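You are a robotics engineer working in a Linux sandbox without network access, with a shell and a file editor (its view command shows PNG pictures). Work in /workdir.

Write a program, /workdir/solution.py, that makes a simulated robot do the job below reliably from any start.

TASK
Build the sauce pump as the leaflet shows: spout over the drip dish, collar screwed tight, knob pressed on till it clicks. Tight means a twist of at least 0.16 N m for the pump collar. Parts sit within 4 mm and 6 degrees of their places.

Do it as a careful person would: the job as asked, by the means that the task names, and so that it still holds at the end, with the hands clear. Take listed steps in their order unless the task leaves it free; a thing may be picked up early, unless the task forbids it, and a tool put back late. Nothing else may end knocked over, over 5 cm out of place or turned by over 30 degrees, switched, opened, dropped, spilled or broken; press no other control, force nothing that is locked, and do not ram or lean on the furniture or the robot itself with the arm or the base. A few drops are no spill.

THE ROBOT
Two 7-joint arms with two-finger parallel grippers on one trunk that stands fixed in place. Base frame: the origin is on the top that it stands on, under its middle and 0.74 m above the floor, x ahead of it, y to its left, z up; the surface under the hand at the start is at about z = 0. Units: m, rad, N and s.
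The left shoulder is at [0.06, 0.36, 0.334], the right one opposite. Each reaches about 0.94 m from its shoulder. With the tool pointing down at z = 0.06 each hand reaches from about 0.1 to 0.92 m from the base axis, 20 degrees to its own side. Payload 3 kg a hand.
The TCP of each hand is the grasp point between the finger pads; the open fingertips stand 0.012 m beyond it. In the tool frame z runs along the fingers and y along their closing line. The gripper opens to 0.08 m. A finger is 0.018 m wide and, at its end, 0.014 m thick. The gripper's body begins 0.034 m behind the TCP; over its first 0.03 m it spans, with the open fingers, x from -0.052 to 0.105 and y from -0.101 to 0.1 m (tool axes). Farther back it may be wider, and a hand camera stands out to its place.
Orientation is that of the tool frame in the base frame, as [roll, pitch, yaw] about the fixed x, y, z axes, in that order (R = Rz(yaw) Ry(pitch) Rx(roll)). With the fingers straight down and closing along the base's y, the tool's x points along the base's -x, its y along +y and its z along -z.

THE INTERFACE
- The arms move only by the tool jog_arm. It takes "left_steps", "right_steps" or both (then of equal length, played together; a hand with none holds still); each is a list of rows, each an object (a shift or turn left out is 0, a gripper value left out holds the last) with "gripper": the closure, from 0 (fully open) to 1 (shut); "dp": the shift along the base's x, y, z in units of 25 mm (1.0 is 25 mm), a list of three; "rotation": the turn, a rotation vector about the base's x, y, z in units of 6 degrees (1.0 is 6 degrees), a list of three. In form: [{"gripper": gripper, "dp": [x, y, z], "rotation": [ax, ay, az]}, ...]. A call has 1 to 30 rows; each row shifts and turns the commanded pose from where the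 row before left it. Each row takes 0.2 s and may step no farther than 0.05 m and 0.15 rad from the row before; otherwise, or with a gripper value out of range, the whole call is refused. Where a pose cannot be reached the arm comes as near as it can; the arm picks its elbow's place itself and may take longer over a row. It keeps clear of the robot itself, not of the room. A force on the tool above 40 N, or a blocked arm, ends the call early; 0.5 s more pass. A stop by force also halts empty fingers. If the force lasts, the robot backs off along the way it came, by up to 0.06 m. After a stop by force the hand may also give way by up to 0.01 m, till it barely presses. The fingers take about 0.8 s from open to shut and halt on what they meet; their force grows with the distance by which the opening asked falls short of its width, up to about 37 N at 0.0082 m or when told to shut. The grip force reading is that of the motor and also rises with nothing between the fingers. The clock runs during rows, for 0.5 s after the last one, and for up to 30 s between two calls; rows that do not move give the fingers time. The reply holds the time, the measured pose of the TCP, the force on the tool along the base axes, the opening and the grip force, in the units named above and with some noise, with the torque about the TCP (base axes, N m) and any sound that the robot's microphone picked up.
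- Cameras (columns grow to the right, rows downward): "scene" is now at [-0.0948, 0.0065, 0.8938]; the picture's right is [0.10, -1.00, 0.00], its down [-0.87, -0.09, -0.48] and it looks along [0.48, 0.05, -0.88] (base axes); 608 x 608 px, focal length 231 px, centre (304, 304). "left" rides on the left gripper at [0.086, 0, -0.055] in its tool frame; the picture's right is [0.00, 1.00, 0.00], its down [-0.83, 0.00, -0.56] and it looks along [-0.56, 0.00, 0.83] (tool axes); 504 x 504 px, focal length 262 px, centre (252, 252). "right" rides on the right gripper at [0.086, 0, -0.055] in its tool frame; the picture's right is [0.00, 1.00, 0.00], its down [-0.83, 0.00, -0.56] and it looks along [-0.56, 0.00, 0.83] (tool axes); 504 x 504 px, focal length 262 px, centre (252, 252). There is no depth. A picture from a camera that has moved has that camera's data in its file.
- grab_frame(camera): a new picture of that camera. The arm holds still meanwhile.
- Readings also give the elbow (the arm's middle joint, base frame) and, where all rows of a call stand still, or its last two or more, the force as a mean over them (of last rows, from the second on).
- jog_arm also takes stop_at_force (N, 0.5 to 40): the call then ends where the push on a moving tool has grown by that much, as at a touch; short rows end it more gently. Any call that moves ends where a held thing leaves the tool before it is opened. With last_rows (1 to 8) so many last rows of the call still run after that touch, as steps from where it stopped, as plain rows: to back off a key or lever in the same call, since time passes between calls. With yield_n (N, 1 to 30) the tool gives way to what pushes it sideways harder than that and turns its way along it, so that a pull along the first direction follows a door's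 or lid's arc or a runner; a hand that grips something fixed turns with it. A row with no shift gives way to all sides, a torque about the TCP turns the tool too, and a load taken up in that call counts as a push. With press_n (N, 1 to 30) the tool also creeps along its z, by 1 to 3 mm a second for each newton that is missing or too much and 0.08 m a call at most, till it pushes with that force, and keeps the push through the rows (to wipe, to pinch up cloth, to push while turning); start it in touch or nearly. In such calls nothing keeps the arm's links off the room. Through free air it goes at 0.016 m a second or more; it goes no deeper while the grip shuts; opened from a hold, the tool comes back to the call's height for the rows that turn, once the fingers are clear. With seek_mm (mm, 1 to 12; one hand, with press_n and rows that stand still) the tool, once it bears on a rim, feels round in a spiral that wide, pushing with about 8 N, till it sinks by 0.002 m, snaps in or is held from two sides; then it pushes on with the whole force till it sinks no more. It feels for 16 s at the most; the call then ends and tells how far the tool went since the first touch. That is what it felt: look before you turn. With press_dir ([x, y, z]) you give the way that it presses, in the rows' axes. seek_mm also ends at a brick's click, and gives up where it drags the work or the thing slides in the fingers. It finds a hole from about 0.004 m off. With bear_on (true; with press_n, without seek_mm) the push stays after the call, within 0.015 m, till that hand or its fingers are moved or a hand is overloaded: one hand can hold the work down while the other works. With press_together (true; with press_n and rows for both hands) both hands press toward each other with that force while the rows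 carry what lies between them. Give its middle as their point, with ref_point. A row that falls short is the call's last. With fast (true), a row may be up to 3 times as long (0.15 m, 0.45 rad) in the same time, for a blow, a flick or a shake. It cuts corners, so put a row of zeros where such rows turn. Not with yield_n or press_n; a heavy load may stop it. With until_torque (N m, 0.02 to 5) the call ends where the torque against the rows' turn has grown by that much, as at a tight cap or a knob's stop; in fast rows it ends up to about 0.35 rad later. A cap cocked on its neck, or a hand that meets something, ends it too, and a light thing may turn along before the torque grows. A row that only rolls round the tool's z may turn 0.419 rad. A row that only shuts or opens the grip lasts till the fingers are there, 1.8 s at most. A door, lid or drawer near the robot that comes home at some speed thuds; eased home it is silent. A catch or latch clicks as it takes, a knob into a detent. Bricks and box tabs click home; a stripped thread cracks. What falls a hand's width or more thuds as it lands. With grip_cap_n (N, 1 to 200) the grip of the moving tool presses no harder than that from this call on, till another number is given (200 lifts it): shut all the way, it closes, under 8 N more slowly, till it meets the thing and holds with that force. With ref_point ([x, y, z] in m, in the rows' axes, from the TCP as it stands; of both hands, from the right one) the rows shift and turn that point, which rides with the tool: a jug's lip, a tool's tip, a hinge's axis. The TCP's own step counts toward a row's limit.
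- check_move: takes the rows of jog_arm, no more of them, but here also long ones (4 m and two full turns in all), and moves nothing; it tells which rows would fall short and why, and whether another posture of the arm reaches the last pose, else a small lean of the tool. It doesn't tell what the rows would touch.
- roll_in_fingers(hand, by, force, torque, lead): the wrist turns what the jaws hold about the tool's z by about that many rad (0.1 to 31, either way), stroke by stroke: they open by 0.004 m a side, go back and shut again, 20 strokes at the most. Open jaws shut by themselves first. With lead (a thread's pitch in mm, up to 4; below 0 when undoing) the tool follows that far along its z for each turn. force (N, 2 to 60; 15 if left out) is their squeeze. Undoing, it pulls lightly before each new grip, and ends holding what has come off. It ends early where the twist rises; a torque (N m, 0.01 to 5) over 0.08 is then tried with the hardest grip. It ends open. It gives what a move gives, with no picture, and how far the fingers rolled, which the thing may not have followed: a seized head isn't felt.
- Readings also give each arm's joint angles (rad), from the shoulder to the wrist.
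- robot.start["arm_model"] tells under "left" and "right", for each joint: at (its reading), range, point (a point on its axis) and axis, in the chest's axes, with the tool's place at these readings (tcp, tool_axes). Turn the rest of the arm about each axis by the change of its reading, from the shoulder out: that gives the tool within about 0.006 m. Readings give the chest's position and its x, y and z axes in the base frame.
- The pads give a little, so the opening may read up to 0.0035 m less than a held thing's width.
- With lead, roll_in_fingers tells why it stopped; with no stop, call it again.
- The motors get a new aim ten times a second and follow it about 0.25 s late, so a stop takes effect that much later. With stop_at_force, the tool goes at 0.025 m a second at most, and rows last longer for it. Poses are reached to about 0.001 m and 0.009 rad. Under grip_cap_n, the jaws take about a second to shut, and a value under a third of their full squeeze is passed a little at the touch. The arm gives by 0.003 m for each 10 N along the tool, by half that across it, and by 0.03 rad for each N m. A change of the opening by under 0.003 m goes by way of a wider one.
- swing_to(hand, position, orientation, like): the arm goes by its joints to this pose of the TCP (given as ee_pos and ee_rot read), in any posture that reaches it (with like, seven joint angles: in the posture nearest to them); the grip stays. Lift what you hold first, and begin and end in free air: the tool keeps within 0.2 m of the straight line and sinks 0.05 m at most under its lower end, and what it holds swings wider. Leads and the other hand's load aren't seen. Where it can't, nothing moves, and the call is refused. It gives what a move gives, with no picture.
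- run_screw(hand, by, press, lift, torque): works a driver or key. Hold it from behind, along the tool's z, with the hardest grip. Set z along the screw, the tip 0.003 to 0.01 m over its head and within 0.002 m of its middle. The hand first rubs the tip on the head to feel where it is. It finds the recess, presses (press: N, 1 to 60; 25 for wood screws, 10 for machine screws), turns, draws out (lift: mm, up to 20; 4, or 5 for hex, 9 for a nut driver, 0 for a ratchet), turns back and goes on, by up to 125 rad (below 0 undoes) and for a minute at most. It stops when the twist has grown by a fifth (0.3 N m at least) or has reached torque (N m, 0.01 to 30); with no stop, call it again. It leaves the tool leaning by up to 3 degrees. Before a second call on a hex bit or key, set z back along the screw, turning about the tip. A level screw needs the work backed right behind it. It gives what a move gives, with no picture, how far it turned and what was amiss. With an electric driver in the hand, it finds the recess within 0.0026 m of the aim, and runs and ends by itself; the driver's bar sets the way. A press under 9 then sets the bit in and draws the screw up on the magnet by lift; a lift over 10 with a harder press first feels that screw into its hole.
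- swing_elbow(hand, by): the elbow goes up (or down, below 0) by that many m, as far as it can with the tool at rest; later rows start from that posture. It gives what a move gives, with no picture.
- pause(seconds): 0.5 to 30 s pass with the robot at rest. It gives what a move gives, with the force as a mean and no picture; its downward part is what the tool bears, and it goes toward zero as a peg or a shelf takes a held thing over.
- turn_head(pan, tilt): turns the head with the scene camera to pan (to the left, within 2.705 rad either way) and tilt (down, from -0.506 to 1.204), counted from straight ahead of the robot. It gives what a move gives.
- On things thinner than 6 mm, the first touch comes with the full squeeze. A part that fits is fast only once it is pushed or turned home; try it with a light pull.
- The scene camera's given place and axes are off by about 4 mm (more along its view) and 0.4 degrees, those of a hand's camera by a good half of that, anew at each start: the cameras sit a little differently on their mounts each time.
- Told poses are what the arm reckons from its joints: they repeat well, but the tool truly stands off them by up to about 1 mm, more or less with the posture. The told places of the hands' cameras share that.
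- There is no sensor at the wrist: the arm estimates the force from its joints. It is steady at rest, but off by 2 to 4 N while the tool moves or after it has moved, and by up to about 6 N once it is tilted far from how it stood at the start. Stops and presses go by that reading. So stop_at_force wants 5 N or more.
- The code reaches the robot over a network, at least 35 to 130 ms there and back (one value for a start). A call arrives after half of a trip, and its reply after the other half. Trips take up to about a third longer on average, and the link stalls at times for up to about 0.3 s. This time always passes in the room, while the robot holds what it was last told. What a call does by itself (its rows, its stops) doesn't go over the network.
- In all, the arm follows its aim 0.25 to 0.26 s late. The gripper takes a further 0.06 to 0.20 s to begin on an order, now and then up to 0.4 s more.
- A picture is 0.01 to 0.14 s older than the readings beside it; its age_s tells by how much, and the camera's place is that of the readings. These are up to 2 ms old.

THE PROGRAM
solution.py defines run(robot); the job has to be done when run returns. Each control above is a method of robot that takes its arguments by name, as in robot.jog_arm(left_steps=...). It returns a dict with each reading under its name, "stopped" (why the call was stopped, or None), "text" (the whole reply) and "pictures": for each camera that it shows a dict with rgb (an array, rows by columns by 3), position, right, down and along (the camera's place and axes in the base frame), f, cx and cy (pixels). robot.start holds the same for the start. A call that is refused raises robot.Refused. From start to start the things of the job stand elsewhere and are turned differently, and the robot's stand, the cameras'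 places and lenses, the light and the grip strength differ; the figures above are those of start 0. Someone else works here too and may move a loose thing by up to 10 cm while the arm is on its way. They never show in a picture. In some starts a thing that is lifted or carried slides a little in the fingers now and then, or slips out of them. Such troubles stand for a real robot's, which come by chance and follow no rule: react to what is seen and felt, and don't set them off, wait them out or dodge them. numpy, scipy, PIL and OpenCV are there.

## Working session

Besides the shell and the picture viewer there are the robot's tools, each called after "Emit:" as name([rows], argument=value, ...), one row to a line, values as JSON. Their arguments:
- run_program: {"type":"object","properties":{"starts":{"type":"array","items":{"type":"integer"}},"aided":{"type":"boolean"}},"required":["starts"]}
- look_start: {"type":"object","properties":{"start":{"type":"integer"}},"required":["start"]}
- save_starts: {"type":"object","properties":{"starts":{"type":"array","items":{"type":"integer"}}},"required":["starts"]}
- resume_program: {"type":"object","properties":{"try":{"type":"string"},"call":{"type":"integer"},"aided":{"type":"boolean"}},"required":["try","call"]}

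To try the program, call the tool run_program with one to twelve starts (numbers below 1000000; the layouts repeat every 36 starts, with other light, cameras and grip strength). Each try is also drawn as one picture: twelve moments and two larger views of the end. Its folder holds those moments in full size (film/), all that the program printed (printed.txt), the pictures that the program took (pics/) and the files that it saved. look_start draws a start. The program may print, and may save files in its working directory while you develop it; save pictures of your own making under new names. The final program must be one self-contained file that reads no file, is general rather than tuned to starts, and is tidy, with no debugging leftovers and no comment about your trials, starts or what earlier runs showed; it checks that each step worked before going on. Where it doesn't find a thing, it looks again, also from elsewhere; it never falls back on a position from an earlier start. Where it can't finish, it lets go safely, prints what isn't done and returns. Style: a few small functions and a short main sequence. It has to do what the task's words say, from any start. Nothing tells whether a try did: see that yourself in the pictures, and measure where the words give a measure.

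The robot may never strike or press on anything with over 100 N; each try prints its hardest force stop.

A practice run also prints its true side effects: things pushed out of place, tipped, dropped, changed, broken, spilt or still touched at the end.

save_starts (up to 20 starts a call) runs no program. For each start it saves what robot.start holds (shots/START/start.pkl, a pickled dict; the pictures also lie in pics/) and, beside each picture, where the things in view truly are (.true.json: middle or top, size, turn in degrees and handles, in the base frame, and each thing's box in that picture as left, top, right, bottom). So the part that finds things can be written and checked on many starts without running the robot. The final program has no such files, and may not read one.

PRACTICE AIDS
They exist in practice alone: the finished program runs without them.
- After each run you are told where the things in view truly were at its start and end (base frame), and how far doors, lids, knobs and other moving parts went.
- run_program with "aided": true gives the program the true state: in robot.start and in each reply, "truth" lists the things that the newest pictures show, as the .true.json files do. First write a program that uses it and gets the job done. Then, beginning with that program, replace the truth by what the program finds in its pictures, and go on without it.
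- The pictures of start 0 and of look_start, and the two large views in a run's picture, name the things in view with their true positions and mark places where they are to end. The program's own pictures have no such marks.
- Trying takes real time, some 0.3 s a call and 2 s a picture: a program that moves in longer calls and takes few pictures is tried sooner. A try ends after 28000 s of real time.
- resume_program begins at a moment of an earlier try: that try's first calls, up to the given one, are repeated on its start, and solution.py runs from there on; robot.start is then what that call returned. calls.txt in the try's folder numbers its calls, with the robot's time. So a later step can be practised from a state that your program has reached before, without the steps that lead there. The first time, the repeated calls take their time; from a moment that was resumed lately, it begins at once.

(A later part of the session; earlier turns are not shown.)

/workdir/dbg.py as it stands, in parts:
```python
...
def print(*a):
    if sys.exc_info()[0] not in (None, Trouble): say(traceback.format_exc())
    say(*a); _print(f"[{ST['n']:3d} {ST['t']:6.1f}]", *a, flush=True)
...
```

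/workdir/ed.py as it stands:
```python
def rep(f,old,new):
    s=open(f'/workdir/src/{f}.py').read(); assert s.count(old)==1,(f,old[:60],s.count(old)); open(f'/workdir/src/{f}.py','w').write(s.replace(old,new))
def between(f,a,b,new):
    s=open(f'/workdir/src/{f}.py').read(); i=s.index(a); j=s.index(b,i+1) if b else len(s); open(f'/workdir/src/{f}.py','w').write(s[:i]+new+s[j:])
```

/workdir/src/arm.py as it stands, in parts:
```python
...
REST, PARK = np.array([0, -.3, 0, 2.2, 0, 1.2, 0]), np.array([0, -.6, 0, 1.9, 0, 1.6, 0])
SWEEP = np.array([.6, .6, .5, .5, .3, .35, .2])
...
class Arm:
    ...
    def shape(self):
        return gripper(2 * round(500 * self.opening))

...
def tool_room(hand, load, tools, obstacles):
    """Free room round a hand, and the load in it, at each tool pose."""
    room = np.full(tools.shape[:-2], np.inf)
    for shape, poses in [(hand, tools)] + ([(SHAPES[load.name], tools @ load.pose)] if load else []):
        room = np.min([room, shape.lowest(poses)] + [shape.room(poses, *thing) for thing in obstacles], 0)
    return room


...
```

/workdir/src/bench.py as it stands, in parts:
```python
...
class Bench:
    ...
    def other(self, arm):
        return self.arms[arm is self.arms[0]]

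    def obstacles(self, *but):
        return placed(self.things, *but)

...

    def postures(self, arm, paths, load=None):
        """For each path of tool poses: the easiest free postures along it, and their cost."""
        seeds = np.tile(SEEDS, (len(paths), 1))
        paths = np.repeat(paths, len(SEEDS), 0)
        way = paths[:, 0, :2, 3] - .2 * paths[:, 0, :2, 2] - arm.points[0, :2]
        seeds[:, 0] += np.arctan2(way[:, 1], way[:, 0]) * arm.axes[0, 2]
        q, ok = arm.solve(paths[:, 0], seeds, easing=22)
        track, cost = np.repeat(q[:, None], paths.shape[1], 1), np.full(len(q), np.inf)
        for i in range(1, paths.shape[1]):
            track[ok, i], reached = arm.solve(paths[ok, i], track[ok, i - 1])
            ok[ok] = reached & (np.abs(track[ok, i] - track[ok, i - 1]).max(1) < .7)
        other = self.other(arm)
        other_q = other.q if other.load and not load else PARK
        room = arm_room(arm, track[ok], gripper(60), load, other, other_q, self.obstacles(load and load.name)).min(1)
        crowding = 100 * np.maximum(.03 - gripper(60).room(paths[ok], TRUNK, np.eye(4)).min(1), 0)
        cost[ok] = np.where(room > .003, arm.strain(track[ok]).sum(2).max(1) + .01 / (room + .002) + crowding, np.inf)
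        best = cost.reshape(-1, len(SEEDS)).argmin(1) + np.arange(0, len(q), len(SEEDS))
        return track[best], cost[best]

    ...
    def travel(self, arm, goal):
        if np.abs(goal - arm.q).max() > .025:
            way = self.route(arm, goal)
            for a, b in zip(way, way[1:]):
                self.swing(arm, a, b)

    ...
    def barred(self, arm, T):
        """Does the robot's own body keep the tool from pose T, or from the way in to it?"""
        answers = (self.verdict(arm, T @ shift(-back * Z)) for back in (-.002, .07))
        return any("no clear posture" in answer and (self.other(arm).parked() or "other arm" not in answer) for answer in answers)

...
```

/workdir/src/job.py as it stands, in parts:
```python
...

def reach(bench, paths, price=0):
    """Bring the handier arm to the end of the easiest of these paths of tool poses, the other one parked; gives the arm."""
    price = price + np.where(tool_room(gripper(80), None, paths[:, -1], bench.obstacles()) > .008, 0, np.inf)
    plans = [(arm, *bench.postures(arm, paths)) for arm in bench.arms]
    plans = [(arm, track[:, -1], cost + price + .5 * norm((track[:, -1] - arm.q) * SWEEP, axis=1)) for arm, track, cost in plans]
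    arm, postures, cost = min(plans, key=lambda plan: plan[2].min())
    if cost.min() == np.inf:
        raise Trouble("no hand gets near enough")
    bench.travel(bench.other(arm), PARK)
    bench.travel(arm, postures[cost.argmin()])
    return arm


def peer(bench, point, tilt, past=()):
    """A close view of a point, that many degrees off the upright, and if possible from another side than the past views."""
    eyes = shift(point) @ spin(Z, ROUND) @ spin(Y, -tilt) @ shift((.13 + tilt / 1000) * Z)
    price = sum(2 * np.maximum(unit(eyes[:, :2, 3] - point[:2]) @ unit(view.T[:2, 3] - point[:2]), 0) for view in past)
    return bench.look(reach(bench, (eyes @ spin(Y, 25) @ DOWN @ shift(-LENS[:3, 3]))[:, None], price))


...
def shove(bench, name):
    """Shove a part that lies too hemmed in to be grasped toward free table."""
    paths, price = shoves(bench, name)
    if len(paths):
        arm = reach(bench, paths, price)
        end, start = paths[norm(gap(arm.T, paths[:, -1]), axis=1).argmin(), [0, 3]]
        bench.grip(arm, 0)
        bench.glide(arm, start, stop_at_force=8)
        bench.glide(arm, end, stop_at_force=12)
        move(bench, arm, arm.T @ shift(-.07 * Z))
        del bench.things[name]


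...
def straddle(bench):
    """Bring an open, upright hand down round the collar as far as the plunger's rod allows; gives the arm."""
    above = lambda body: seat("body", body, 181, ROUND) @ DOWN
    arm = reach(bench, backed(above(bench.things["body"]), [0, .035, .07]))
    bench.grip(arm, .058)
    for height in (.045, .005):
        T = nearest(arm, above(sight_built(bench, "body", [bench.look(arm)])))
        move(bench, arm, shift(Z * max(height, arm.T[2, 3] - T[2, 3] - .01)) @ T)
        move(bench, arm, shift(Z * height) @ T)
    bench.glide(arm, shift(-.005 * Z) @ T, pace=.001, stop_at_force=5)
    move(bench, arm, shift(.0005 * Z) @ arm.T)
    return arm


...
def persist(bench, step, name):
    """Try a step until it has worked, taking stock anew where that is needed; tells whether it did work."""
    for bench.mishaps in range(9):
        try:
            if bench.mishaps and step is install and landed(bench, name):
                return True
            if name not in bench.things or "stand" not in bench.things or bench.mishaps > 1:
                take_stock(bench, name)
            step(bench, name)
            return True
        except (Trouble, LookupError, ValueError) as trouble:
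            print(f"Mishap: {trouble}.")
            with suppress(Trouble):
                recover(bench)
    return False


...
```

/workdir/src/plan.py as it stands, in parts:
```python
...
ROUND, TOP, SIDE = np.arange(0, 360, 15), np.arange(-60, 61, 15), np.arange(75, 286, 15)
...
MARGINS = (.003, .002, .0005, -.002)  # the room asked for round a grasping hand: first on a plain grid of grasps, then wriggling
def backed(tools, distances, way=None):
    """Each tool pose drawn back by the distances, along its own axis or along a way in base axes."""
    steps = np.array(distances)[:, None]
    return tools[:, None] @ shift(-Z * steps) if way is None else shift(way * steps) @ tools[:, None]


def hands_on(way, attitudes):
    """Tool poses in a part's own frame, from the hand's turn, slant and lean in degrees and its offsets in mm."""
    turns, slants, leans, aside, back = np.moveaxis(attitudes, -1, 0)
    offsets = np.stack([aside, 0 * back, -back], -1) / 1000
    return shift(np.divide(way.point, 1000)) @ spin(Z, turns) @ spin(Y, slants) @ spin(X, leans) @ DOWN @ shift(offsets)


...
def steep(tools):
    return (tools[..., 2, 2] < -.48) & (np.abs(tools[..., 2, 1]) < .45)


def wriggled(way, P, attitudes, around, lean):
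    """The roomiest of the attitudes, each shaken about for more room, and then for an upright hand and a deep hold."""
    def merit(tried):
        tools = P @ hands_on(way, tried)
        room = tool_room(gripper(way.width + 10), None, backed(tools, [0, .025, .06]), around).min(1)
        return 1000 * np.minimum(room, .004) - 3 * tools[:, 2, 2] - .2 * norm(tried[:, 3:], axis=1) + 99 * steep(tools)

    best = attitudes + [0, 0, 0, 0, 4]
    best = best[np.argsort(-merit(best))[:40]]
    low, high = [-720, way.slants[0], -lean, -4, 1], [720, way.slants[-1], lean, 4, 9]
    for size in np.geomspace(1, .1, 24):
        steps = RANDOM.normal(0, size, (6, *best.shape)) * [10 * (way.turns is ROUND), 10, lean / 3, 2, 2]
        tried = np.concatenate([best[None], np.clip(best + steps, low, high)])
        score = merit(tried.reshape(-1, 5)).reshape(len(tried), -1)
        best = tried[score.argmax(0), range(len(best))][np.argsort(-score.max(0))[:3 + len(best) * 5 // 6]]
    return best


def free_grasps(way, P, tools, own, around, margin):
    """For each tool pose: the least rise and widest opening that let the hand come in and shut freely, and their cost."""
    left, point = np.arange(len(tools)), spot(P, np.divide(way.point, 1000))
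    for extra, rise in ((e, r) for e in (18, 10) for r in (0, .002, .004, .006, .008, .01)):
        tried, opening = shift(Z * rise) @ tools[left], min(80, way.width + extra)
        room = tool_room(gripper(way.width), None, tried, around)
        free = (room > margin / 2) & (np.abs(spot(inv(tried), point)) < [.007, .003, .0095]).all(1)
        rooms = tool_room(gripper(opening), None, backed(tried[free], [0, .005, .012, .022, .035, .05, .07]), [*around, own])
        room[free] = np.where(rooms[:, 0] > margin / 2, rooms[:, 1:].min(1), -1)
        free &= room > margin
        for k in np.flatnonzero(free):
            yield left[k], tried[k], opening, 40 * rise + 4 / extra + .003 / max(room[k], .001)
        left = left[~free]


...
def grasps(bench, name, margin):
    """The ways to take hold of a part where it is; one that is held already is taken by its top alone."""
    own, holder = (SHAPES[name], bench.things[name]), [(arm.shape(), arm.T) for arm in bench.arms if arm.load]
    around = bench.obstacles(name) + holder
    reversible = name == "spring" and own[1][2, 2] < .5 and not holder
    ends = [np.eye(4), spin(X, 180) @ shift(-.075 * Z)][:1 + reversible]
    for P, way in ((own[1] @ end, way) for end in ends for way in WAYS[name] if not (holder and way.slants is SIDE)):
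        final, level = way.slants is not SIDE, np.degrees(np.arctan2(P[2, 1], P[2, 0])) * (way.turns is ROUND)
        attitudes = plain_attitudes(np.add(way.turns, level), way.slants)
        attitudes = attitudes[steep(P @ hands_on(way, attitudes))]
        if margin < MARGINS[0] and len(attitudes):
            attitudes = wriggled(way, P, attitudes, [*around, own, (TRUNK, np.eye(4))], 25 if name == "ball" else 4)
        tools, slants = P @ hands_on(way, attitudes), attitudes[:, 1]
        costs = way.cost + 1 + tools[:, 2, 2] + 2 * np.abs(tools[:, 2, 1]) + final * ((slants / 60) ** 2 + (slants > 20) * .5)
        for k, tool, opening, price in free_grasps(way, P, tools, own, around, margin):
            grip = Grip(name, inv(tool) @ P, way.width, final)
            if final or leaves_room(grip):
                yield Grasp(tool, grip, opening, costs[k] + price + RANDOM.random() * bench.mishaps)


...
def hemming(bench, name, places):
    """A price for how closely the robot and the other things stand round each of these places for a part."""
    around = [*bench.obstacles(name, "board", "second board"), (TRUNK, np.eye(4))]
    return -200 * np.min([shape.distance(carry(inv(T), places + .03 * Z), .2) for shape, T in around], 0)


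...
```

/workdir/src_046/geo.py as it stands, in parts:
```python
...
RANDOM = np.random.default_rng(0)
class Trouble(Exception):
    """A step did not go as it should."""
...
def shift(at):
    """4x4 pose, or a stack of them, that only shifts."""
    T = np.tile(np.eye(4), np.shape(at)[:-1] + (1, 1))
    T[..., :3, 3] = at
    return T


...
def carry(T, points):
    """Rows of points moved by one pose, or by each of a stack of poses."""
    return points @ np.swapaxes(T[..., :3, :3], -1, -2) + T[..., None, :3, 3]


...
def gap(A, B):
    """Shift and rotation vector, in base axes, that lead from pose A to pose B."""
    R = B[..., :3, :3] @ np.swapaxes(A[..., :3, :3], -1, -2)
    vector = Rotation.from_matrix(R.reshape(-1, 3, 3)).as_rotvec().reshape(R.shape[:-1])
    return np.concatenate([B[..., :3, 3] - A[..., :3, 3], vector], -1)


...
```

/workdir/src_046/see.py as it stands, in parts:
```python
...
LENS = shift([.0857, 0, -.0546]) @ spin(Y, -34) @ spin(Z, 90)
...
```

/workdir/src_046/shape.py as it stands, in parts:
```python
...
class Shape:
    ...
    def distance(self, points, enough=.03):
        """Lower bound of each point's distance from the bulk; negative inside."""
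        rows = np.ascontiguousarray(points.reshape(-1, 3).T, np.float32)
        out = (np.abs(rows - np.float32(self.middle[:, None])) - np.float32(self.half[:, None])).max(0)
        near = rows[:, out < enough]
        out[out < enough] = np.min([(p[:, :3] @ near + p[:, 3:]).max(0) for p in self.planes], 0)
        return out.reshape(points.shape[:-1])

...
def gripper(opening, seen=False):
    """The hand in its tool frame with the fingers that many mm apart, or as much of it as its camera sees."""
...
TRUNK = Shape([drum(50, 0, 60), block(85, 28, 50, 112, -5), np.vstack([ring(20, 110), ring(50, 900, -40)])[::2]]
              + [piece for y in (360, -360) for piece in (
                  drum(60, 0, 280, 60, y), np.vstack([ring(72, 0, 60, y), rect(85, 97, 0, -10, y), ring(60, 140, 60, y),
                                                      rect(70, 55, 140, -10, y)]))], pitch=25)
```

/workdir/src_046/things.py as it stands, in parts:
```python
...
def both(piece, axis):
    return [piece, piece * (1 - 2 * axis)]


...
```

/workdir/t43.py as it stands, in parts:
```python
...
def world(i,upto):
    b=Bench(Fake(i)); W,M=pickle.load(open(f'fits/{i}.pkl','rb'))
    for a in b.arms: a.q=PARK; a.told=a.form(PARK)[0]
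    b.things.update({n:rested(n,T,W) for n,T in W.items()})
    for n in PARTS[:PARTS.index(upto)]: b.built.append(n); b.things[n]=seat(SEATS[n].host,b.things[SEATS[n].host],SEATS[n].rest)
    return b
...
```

```bash
cd /workdir && W=170 ./lg 048 215 368 540 "choose|Mishap|=====|verdict|search collar|jog" | sed -e 's/sup.*err/err/' | uniq -c | cut -c4-150 | head -70
```

```text
   1 [368 913.0] ===== install collar
   1 [368 913.0] choose collar 0.003 1.6s None
   1 [368 913.0] choose collar 0.002 2.8s None
   1 [368 913.0] choose collar 0.000 2.8s None
   1 [368 913.0] choose collar -0.002 2.8s None
   1 [368 913.0] Mishap: no hand can take hold of the collar.
   1 [368 913.0] choose collar 0.003 1.6s None
   1 [368 913.0] choose collar 0.002 2.8s None
   1 [368 913.0] choose collar 0.000 2.8s None
   1 [368 913.0] choose collar -0.002 2.8s None
   1 [371 948.5] R jog 1  1.0 -> [166.1 -214.4 72.9] w0.0 F [-0.8 0.7 -3.7] 
   1 [372 951.7] R jog 4 [-45.6 -6.9 -53.3] {saf 8} -> [123.5 -220.4 23.1] w0.0 F [-0.6 -0.2 -1.3] 
   1 [373 952.5] R jog 5 [-68.4 60.9 -3.5] {saf 12} -> [122.3 -219.4 23.2] w0.0 F [-0.7 0. -1.5] 
   1 [374 956.7] R jog 4 [45.3 8.1 52.7] {saf 15} -> [167.3 -211. 76.1] w0.0 F [-1.7 -0.3 -2.9] 
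   1 [374 956.7] Mishap: no hand can take hold of the collar.
   1 [375 958.1] R jog 1  0.862 -> [166.8 -211.2 76.] w11.1 F [-2. -0.2 -2.2] 
   1 [376 961.5] R jog 4 [45.3 8.2 52.7] {saf 20} -> [212.3 -202.9 128.6] w11.1 F [-2.6 0.9 -3.1] 
   1 [381 974.3] L jog 1  0.0 -> [433.6 359.8 644.] w79.6 F [0.8 -1. -1.1] 
   1 [394 990.2] R jog 1  0.0 -> [432.1 -360.4 644.1] w79.6 F [-1.2 1.9 -0.3] 
   1 [407 1007.1] search collar 3 [0.080 -0.223 0.000] | err [-0.5 -0.9 -0.1] tilt 0.5/0 yaw 3/27.0
   1 [407 1007.1] choose collar 0.003 3.6s None
   1 [407 1007.1] choose collar 0.002 6.3s None
   1 [407 1007.1] choose collar 0.000 4.0s None
   1 [407 1007.1] choose collar -0.002 2.9s None
   1 [409 1045.2] R jog 1  1.0 -> [171.4 -220.8 74.6] w0.0 F [-1.3 0.5 -3.8] 
   1 [410 1048.6] R jog 4 [-46. -9.2 -52.2] {saf 8} -> [125.3 -230.1 22.6] w0.0 F [-0.8 0.8 -2.3] 
   1 [411 1049.4] R jog 5 [-59.7 67.3 -0.2] {saf 12} -> [122.3 -227.2 22.5] w0.0 F [-0.7 0.3 -3.5] 
   1 [412 1052.8] R jog 4 [45.8 9.4 52.1] {saf 15} -> [168.1 -217.4 73.9] w0.0 F [-0.6 -0.1 -4.] 
   1 [412 1052.8] Mishap: no hand can take hold of the collar.
   1 [413 1054.3] R jog 1  0.862 -> [168. -217.4 74.4] w11.1 F [-0.9 0.2 -4.2] 
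   1 [414 1057.8] R jog 4 [45.7 9.5 52.2] {saf 20} -> [213.1 -208. 126.4] w11.1 F [-2.2 1. -4.1] 
   1 [432 1088.1] R jog 1  0.0 -> [432.7 -360.4 643.8] w80.0 F [-0.6 1.6 -0.4] 
   1 [445 1105.0] search collar 8 [0.079 -0.224 0.000] | err [-1.2 -1.1 0.4] tilt 1.6/0 yaw 3/27.0
   1 [445 1105.0] choose collar 0.003 3.9s None
   1 [445 1105.0] choose collar 0.002 7.2s None
   1 [445 1105.0] choose collar 0.000 7.7s None
   1 [445 1105.0] choose collar -0.002 6.7s None
   1 [447 1149.6] R jog 1  1.0 -> [180.1 -214.6 70.6] w0.0 F [-1.6 1.3 -2.5] 
   1 [448 1153.0] R jog 4 [-50.1 -10.8 -48.5] {saf 8} -> [130.4 -225.8 22.3] w0.0 F [-1.5 0.6 -2.9] 
   1 [449 1155.2] R jog 5 [-71.6 55.4 -0.2] {saf 12} -> [103.5 -204.3 23.4] w0.0 F [0.4 -1.5 0.3] 
   1 [450 1158.6] R jog 4 [49.8 11.1 47.9] {saf 15} -> [152.6 -193.6 70.1] w0.0 F [-2.7 0.1 -3.4] 
   1 [450 1158.6] Mishap: no hand can take hold of the collar.
   1 [451 1160.1] R jog 1  0.862 -> [152.7 -193.6 70.1] w11.1 F [-2.6 0. -3.6] 
   1 [452 1163.5] R jog 4 [49.7 11.1 48.] {saf 20} -> [202.8 -182.3 118.8] w11.1 F [-2.7 0. -3.9] 
   1 [471 1195.1] R jog 1  0.0 -> [432.7 -360.2 643.9] w80.0 F [0.3 -0.5 1.5] 
   1 [483 1211.4] search collar 11 [0.070 -0.216 0.000] | err [-0.6 -0.9 0.1] tilt 0.8/0 yaw 3/28.0
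   1 [483 1211.4] choose collar 0.003 2.9s None
   1 [483 1211.4] choose collar 0.002 4.9s None
   1 [483 1211.4] choose collar 0.000 4.8s None
   1 [483 1211.4] choose collar -0.002 4.7s None
   1 [485 1251.2] R jog 1  1.0 -> [168. -221.5 75.2] w0.0 F [-1.7 1.5 -4.7] 
   1 [486 1254.3] R jog 4 [-47.4 -8.9 -51.1] {saf 8} -> [124.9 -230. 29.1] w0.0 F [-1.6 0.2 -1.8] 
   1 [487 1255.1] R jog 5 [-62.1 68.6 -5.] {saf 12} -> [124.1 -229.1 29.] w0.0 F [-1.7 -0.6 -2.5] 
   1 [488 1258.5] R jog 4 [46.6 8.8 51.5] {saf 15} -> [170. -220.7 80.2] w0.0 F [-2. 0.4 -3.4] 
   1 [488 1258.5] Mishap: no hand can take hold of the collar.
   1 [489 1259.7] R jog 1  0.862 -> [170.1 -220.6 80.2] w11.1 F [-1.8 0.4 -3.3] 
   1 [490 1263.1] R jog 4 [46.5 9. 51.5] {saf 20} -> [216.9 -211.6 132.] w11.1 F [-1.6 1.7 -3.6] 
   1 [508 1292.0] R jog 1  0.0 -> [433.5 -360.8 643.6] w79.8 F [-0.8 1.9 -0.7] 
   1 [520 1306.8] search collar 0 
```

```bash
cd /workdir && python3 - <<'E'
exec(open('ed.py').read())
rep('plan','''            attitudes = wriggled(way, P, attitudes, [*around, own, (TRUNK, np.eye(4))], 25 if name == "ball" else 4)
''','''            roomy = wriggled(way, P, attitudes, [*around, own, (TRUNK, np.eye(4))], 25 if name == "ball" else 4)
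            attitudes = np.vstack([roomy, shaken(way, attitudes, .6, 4)[:2].reshape(-1, 5)])
''')
between('plan','def wriggled(way, P, attitudes, around, lean):','def free_grasps','''def shaken(way, attitudes, size, lean):
    """Six random variants of each attitude."""
    steps = RANDOM.normal(0, size, (6, *attitudes.shape)) * [10 * (way.turns is ROUND), 10, lean / 3, 2, 2]
    return np.clip(attitudes + steps, [-720, way.slants[0], -lean, -4, 1], [720, way.slants[-1], lean, 4, 9])


def wriggled(way, P, attitudes, around, lean):
    """The roomiest of the attitudes, each shaken about for more room, and then for an upright hand and a deep hold."""
    def merit(tried):
        tools = P @ hands_on(way, tried)
        room = tool_room(gripper(way.width + 10), None, backed(tools, [0, .025, .06]), around).min(1)
        return 1000 * np.minimum(room, .004) - 3 * tools[:, 2, 2] - .2 * norm(tried[:, 3:], axis=1) + 99 * steep(tools)

    best = attitudes + [0, 0, 0, 0, 4]
    best = best[np.argsort(-merit(best))[:40]]
    for size in np.geomspace(1, .1, 24):
        tried = np.concatenate([best[None], shaken(way, best, size, lean)])
        score = merit(tried.reshape(-1, 5)).reshape(len(tried), -1)
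        best = tried[score.argmax(0), range(len(best))][np.argsort(-score.max(0))[:3 + len(best) * 5 // 6]]
    return best


''')
rep('plan','''    return -200 * np.min([shape.distance(carry(inv(T), places + .03 * Z), .2) for shape, T in around], 0)
''','''    room = np.min([shape.distance(carry(inv(T), places + .03 * Z), .2) for shape, T in around], 0)
    return 100 * np.maximum(.2 - places[:, 0], 0) - 200 * room
''')
between('job','def reach(bench, paths, price=0):','def peer(','''def reach(bench, paths, price=0):
    """Bring the handier arm to the end of the easiest of these paths of tool poses, the other one parked; gives both."""
    price, options = price + np.where(tool_room(gripper(80), None, paths[:, -1], bench.obstacles()) > .008, 0, np.inf), []
    for arm in bench.arms:
        track, cost = bench.postures(arm, paths)
        cost += price + .5 * norm((track[:, -1] - arm.q) * SWEEP, axis=1)
        options += [(c, arm, path, q[-1]) for c, path, q in zip(cost, paths, track) if c < np.inf]
    for _, arm, path, posture in sorted(options, key=lambda option: option[0]):
        if not any(bench.barred(arm, T) for T in path[:4:3]):
            bench.travel(bench.other(arm), PARK)
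            bench.travel(arm, posture)
            return arm, path
    raise Trouble("no hand gets near enough")


''')
rep('job','''shift(-LENS[:3, 3]))[:, None], price))''','''shift(-LENS[:3, 3]))[:, None], price)[0])''')
rep('job','''        arm = reach(bench, paths, price)
        end, start = paths[norm(gap(arm.T, paths[:, -1]), axis=1).argmin(), [0, 3]]
''','''        arm, (end, _, _, start, *_) = reach(bench, paths, price)
''')
rep('job','''    arm = reach(bench, backed(above''','''    arm, _ = reach(bench, backed(above''')
rep('job','in range(9):','in range(14):')
E
cat > t51.py <<'E'
exec(open('t43.py').read())
for k in range(4):
    b=world(35,'collar'); b.things['collar']=shift(np.r_[RANDOM.normal(0,.001,2),0])@b.things['collar']; out=[]
    for m in MARGINS:
        t0=time.time(); found=list(grasps(b,'collar',m)); tools=np.array([g.tool for g in found]).reshape(-1,4,4)
        paths = np.concatenate([backed(tools, [0, .035, .07]), backed(tools, [.03, .06], Z)], 1)
        tr,c=b.postures(b.arms[0],paths); out.append((len(found),int((c<np.inf).sum()),[ (g.tool[:3,2].round(2).tolist(),round(float(x),1)) for g,x in zip(found,c) if x<np.inf][:2],round(time.time()-t0,1)))
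    print(out)
E
python3 t51.py; W=170 ./lg 048 143 0 9999 "choose collar|choose knob"; W=170 ./lg 048 215 488 9999 "choose collar|search collar"; for s in 1108 1112; do W=170 ./lg 048 $s 0 9999 "choose spring|search spring|barred|Mishap" | uniq -c | cut -c4-150 | head -50; done
```

```text
[(288, 1, [([-0.29, -0.41, -0.86], 3.4)], 2.3), (590, 0, [], 8.7), (615, 0, [], 8.8), (611, 0, [], 8.5)]
[(288, 1, [([-0.29, -0.41, -0.86], 3.4)], 2.1), (602, 0, [], 8.7), (601, 0, [], 7.9), (623, 0, [], 8.4)]
[(289, 1, [([-0.29, -0.41, -0.86], 3.3)], 2.1), (595, 0, [], 8.6), (606, 0, [], 6.5), (617, 0, [], 5.1)]
[(289, 1, [([-0.29, -0.41, -0.86], 3.4)], 1.3), (603, 0, [], 5.2), (604, 0, [], 5.4), (623, 0, [], 5.4)]
[454 1040.7] choose collar 0.003 2.0s ('left', 'axis', array([-0.3 , -0.41, -0.86]), 'open', 64, 'final', 1.1)
[502 1231.8] choose knob 0.003 0.7s ('left', 'axis', array([-0.05, -0.31, -0.95]), 'open', 56, 'final', 0.66)
[520 1306.8] search collar 0 
[547 1343.1] search collar 0 
[571 1377.8] search collar 3 [0.070 -0.216 0.000] | err [-0.3 -0.4 -0.] tilt 0.6/0 yaw -2/28.0
[571 1377.8] choose collar 0.003 3.6s ('left', 'axis', array([-0.33, -0.37, -0.87]), 'open', 64, 'final', 5.0)
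   1 [23 32.7] search spring 18 [0.241 -0.391 0.016] | err [-1.6 -1.2 2.8] tilt 93.1/90 yaw 1/-178.0
   1 [32 78.1] Mishap: the right hand was STOP3 held.
   1 [59 120.4] search spring 11 [0.241 -0.391 0.014] | err [-1.2 -0.3 -1.4] tilt 95.3/90 yaw -2/-178.0
   1 [93 213.6] Mishap: the right hand was STOP4 held.
   1 [122 258.2] search spring 17 [0.240 -0.390 0.013] | err [-1.7 -0.4 1.3] tilt 90.8/90 yaw 1/-178.0
   1 [181 379.0] choose spring 0.003 0.5s None
   1 [181 379.0] choose spring 0.002 7.3s None
   1 [181 379.0] choose spring 0.000 7.5s None
   1 [181 379.0] choose spring -0.002 7.8s None
   1 [181 379.0] Mishap: no hand can take hold of the spring.
   1 [181 379.0] choose spring 0.003 0.7s None
   1 [181 379.0] choose spring 0.002 7.7s None
   1 [181 379.0] choose spring 0.000 7.5s None
   1 [181 379.0] choose spring -0.002 7.7s None
   1 [187 425.5] Mishap: no hand can take hold of the spring.
   1 [220 466.2] search spring 18 [0.215 -0.548 0.012] | err [-1.3 -2.4 2.7] tilt 87.0/90 yaw 169/172.0
   1 [220 466.2] choose spring 0.003 0.4s None
   1 [220 466.2] choose spring 0.002 4.3s ('right', 'axis', array([-0.02, -0.09, -1.]), 'open', 44, 'PASS', 2.79)
   1 [240 523.1] choose spring 0.003 0.9s ('left', 'axis', array([-0.01, 0.05, -1.]), 'open', 44, 'final', 0.79)
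   1 [23 33.7] search spring 17 [0.230 -0.395 0.020] | err [2.4 0.9 4.4] tilt 95.7/90 yaw 2/3.0
   1 [92 186.8] choose spring 0.003 0.8s ('left', 'axis', array([-0.21, -0.42, -0.88]), 'open', 44, 'final', 2.5)
   2 [93 189.8] barred left [-0.21 -0.42 -0.88]
   1 [93 189.8] barred left [-0.17 -0.64 -0.75]
   2 [93 189.8] barred left [-0.21 -0.42 -0.88]
   2 [93 189.8] barred left [-0.17 -0.64 -0.75]
   1 [93 189.8] choose spring 0.003 0.6s None
   1 [93 189.8] barred left [-0.06 -0.41 -0.91]
   1 [93 189.8] barred left [-0.08 -0.41 -0.91]
   1 [93 189.8] barred left [-0.07 -0.41 -0.91]
   4 [93 189.8] barred left [-0.08 -0.41 -0.91]
   1 [93 189.8] barred left [-0.08 -0.42 -0.9]
   1 [93 189.8] barred left [-0.08 -0.41 -0.91]
   1 [93 189.8] choose spring 0.002 5.5s None
   1 [93 189.8] barred left [-0.08 -0.41 -0.91]
   1 [93 189.8] barred left [-0.09 -0.42 -0.91]
   1 [93 189.8] barred left [-0.08 -0.41 -0.91]
   1 [93 189.8] barred left [-0.08 -0.42 -0.91]
   1 [93 189.8] barred left [-0.06 -0.41 -0.91]
   1 [93 189.8] barred left [-0.07 -0.42 -0.9]
   2 [93 189.8] barred left [-0.08 -0.41 -0.91]
   1 [93 189.8] barred left [-0.08 -0.42 -0.9]
   1 [93 189.8] choose spring 0.000 5.5s None
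   1 [93 189.8] barred left [-0.09 -0.41 -0.91]
   3 [93 189.8] barred left [-0.08 -0.41 -0.91]
   1 [93 189.8] barred left [-0.07 -0.41 -0.91]
   1 [93 189.8] barred left [-0.08 -0.41 -0.91]
   1 [93 189.8] barred left [-0.08 -0.42 -0.9]
   2 [93 189.8] barred left [-0.08 -0.41 -0.91]
   1 [93 189.8] choose spring -0.002 5.5s None
   1 [93 189.8] Mishap: no hand can take hold of the spring.
   1 [93 189.8] barred left [-0.21 -0.42 -0.88]
   1 [93 189.8] barred left [-0.17 -0.64 -0.75]
   2 [93 189.8] barred left [-0.21 -0.42 -0.88]
   2 [93 189.8] barred left [-0.17 -0.64 -0.75]
   1 [93 189.8] choose spring 0.003 0.6s None
   1 [93 189.8] barred left [-0.08 -0.41 -0.91]
   1 [93 189.8] barred left [-0.08 -0.43 -0.9]
   1 [93 189.8] barred left [-0.09 -0.41 -0.91]
   5 [93 189.8] barred left [-0.08 -0.41 -0.91]
   1 [93 189.8] barred left [-0.06 -0.41 -0.91]
   1 [93 189.8] choose spring 0.002 5.2s None
   1 [93 189.8] barred left [-0.1 -0.41 -0.9]
   1 [93 189.8] barred left [-0.06 -0.41 -0.91]
   1 [93 189.8] barred left [-0.08 -0.41 -0.91]
   1 [93 189.8] barred left [-0.09 -0.41 -0.91]
   1 [93 189.8] barred left [-0.08 -0.41 -0.91]
   1 [93 189.8] barred left [-0.06 -0.41 -0.91]
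   1 [93 189.8] barred left [-0.07 -0.41 -0.91]
   1 [93 189.8] barred left [-0.09 -0.42 -0.9]
```

```bash
cd /workdir && python3 - <<'E'
exec(open('ed.py').read())
rep('plan','''            roomy = wriggled(way, P, attitudes, [*around, own, (TRUNK, np.eye(4))], 25 if name == "ball" else 4)
            attitudes = np.vstack([roomy, shaken(way, attitudes, .6, 4)[:2].reshape(-1, 5)])
''','''            attitudes = np.vstack([attitudes, wriggled(way, P, attitudes, [*around, own, (TRUNK, np.eye(4))], 25 if name == "ball" else 4)])
''')
between('plan','def shaken(way','def wriggled(','')
rep('plan','''    for size in np.geomspace(1, .1, 24):
        tried = np.concatenate([best[None], shaken(way, best, size, lean)])
''','''    low, high = [-720, way.slants[0], -lean, -4, 1], [720, way.slants[-1], lean, 4, 9]
    for size in np.geomspace(1, .1, 24):
        steps = RANDOM.normal(0, size, (6, *best.shape)) * [10 * (way.turns is ROUND), 10, lean / 3, 2, 2]
        tried = np.concatenate([best[None], np.clip(best + steps, low, high)])
''')
rep('plan','''            attitudes = np.vstack([attitudes, wriggled(way, P, attitudes, [*around, own, (TRUNK, np.eye(4))], 25 if name == "ball" else 4)])
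''','''            roomy = wriggled(way, P, attitudes, [*around, own, (TRUNK, np.eye(4))], 25 if name == "ball" else 4)
            attitudes = np.vstack([attitudes, roomy])
''')
rep('plan','''        track, cost = bench.postures(arm, paths)
        cost += RANDOM.random() * bench.mishaps
''','''        track, cost = bench.postures(arm, paths, margin=max(margin, 0))
        cost += RANDOM.random() * bench.mishaps
''')
rep('bench','def postures(self, arm, paths, load=None):','def postures(self, arm, paths, load=None, margin=.003):')
rep('bench','np.where(room > .003, arm','np.where(room > margin, arm')
E
sed -i 's/tr,c=b.postures(b.arms\[0\],paths)/tr,c=b.postures(b.arms[0],paths,margin=max(m,0))/; s/normal(0,.001,2)/normal(0,.002,2)/' t51.py; python3 t51.py; W=170 ./lg 048 1112 94 300 "choose|search spring|search collar|Mishap|sight (spring|collar)|=====" | sed -e 's/sup.*rat/rat/' | cut -c1-150 | head -50
```

```text
[(288, 1, [([-0.29, -0.41, -0.86], 3.4)], 2.4), (326, 1, [([-0.29, -0.41, -0.86], 3.9)], 7.4), (328, 2, [([-0.29, -0.41, -0.86], 3.9), ([-0.29, -0.41, -0.86], 4.2)], 7.1), (330, 2, [([-0.29, -0.41, -0.86], 3.9), ([-0.29, -0.41, -0.86], 6.3)], 7.2)]
[(291, 0, [], 2.3), (327, 0, [], 7.3), (329, 2, [([-0.29, -0.41, -0.86], 4.9), ([-0.29, -0.41, -0.86], 5.0)], 6.9), (330, 3, [([-0.29, -0.41, -0.86], 4.9), ([-0.29, -0.17, -0.94], 5.7)], 7.3)]
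[(289, 0, [], 2.5), (326, 0, [], 7.1), (328, 2, [([-0.29, -0.41, -0.86], 4.2), ([-0.29, -0.41, -0.86], 4.6)], 6.7), (329, 1, [([-0.29, -0.41, -0.86], 4.2)], 7.0)]
[(288, 1, [([-0.29, -0.41, -0.86], 3.1)], 2.3), (325, 2, [([-0.29, -0.41, -0.86], 3.4), ([-0.29, -0.41, -0.86], 3.6)], 7.1), (327, 2, [([-0.29, -0.41, -0.86], 3.4), ([-0.29, -0.41, -0.86], 3.6)], 7.1), (329, 2, [([-0.29, -0.41, -0.86], 3.4), ([-0.29, -0.41, -0.86], 5.1)], 7.2)]
[98 260.2] Mishap: no hand can take hold of the spring.
[128 298.9] search collar 4 [0.164 -0.239 0.000] | err [0.9 -1. -0.1] tilt 0.5/0 yaw 0/93.0
[128 298.9] search spring 19 [0.230 -0.395 0.016] | err [3.6 1.2 2.5] tilt 92.8/90 yaw 3/3.0
[128 298.9] choose spring 0.003 1.0s None
[128 298.9] choose spring 0.002 8.7s None
[128 298.9] choose spring 0.000 8.1s None
[128 298.9] choose spring -0.002 8.2s None
[133 368.4] Mishap: no hand can take hold of the spring.
[167 415.4] search collar 3 [0.164 -0.238 0.000] | err [0.6 -0.8 -0.1] tilt 0.3/0 yaw 3/93.0
[167 415.4] search spring 15 [0.165 -0.536 0.012] | err [1.8 -2.7 1.4] tilt 87.4/90 yaw -172/-170.0
[167 415.4] choose spring 0.003 0.6s ('right', 'axis', array([-0.26, 0. , -0.96]), 'open', 36, 'PASS', 5.41)
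[172 442.3] #25 sight spring moved [-0.5 2. -0.4] [-1.4 -0.3 1.4] rat 0.42 | err [1.3 -0.7 1.1] tilt 88.9/90 yaw -170/-170.0
[188 464.7] choose spring 0.003 1.1s ('left', 'axis', array([-0.18, 0.12, -0.98]), 'open', 44, 'final', 0.78)
[191 470.0] #29 sight spring moved [1.4 -1.7 0.2] [1.3 -1.6 0.1] rat 0.06 | err [5.5 -3.8 -6.3] tilt 2.9/177 yaw -165/-92.0
[214 515.0] ===== install plunger
[214 515.0] choose plunger 0.003 0.6s ('left', 'axis', array([0.09, -0.42, -0.9]), 'open', 30, 'PASS', 0.87)
[230 538.3] choose plunger 0.003 1.9s ('right', 'axis', array([0. , -0.01, -1.]), 'open', 30, 'final', 0.55)
[255 588.8] ===== install collar
[255 588.8] choose collar 0.003 2.6s ('left', 'axis', array([-0.24, -0.1 , -0.97]), 'open', 64, 'final', 0.66)
[259 600.2] #51 sight collar moved [-1. 1.8 0.9] [0. -0.3 -0.] rat 0.78 | err [-0.4 1. 0.8] tilt 0.4/0 yaw 3/93.0
[262 605.8] Mishap: the fingers missed the collar.
[264 610.1] choose collar 0.003 2.5s ('left', 'axis', array([-0.25, -0.06, -0.97]), 'open', 64, 'final', 0.83)
[267 615.1] #52 sight collar moved [-1. -0.7 0.1] [0.3 0.4 0.] rat 0.00 | err [58.6 -40.8 0.9] tilt 0.7/0 yaw 3/94.0
[267 615.1] Mishap: the collar isn't where it was.
[298 658.1] search collar 4 [0.104 -0.197 0.000] | err [0.3 -0.4 -0.2] tilt 0.2/0 yaw -3/94.0
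[298 658.1] choose collar 0.003 3.4s ('left', 'axis', array([-0.23, -0.12, -0.97]), 'open', 64, 'final', 1.53)
```

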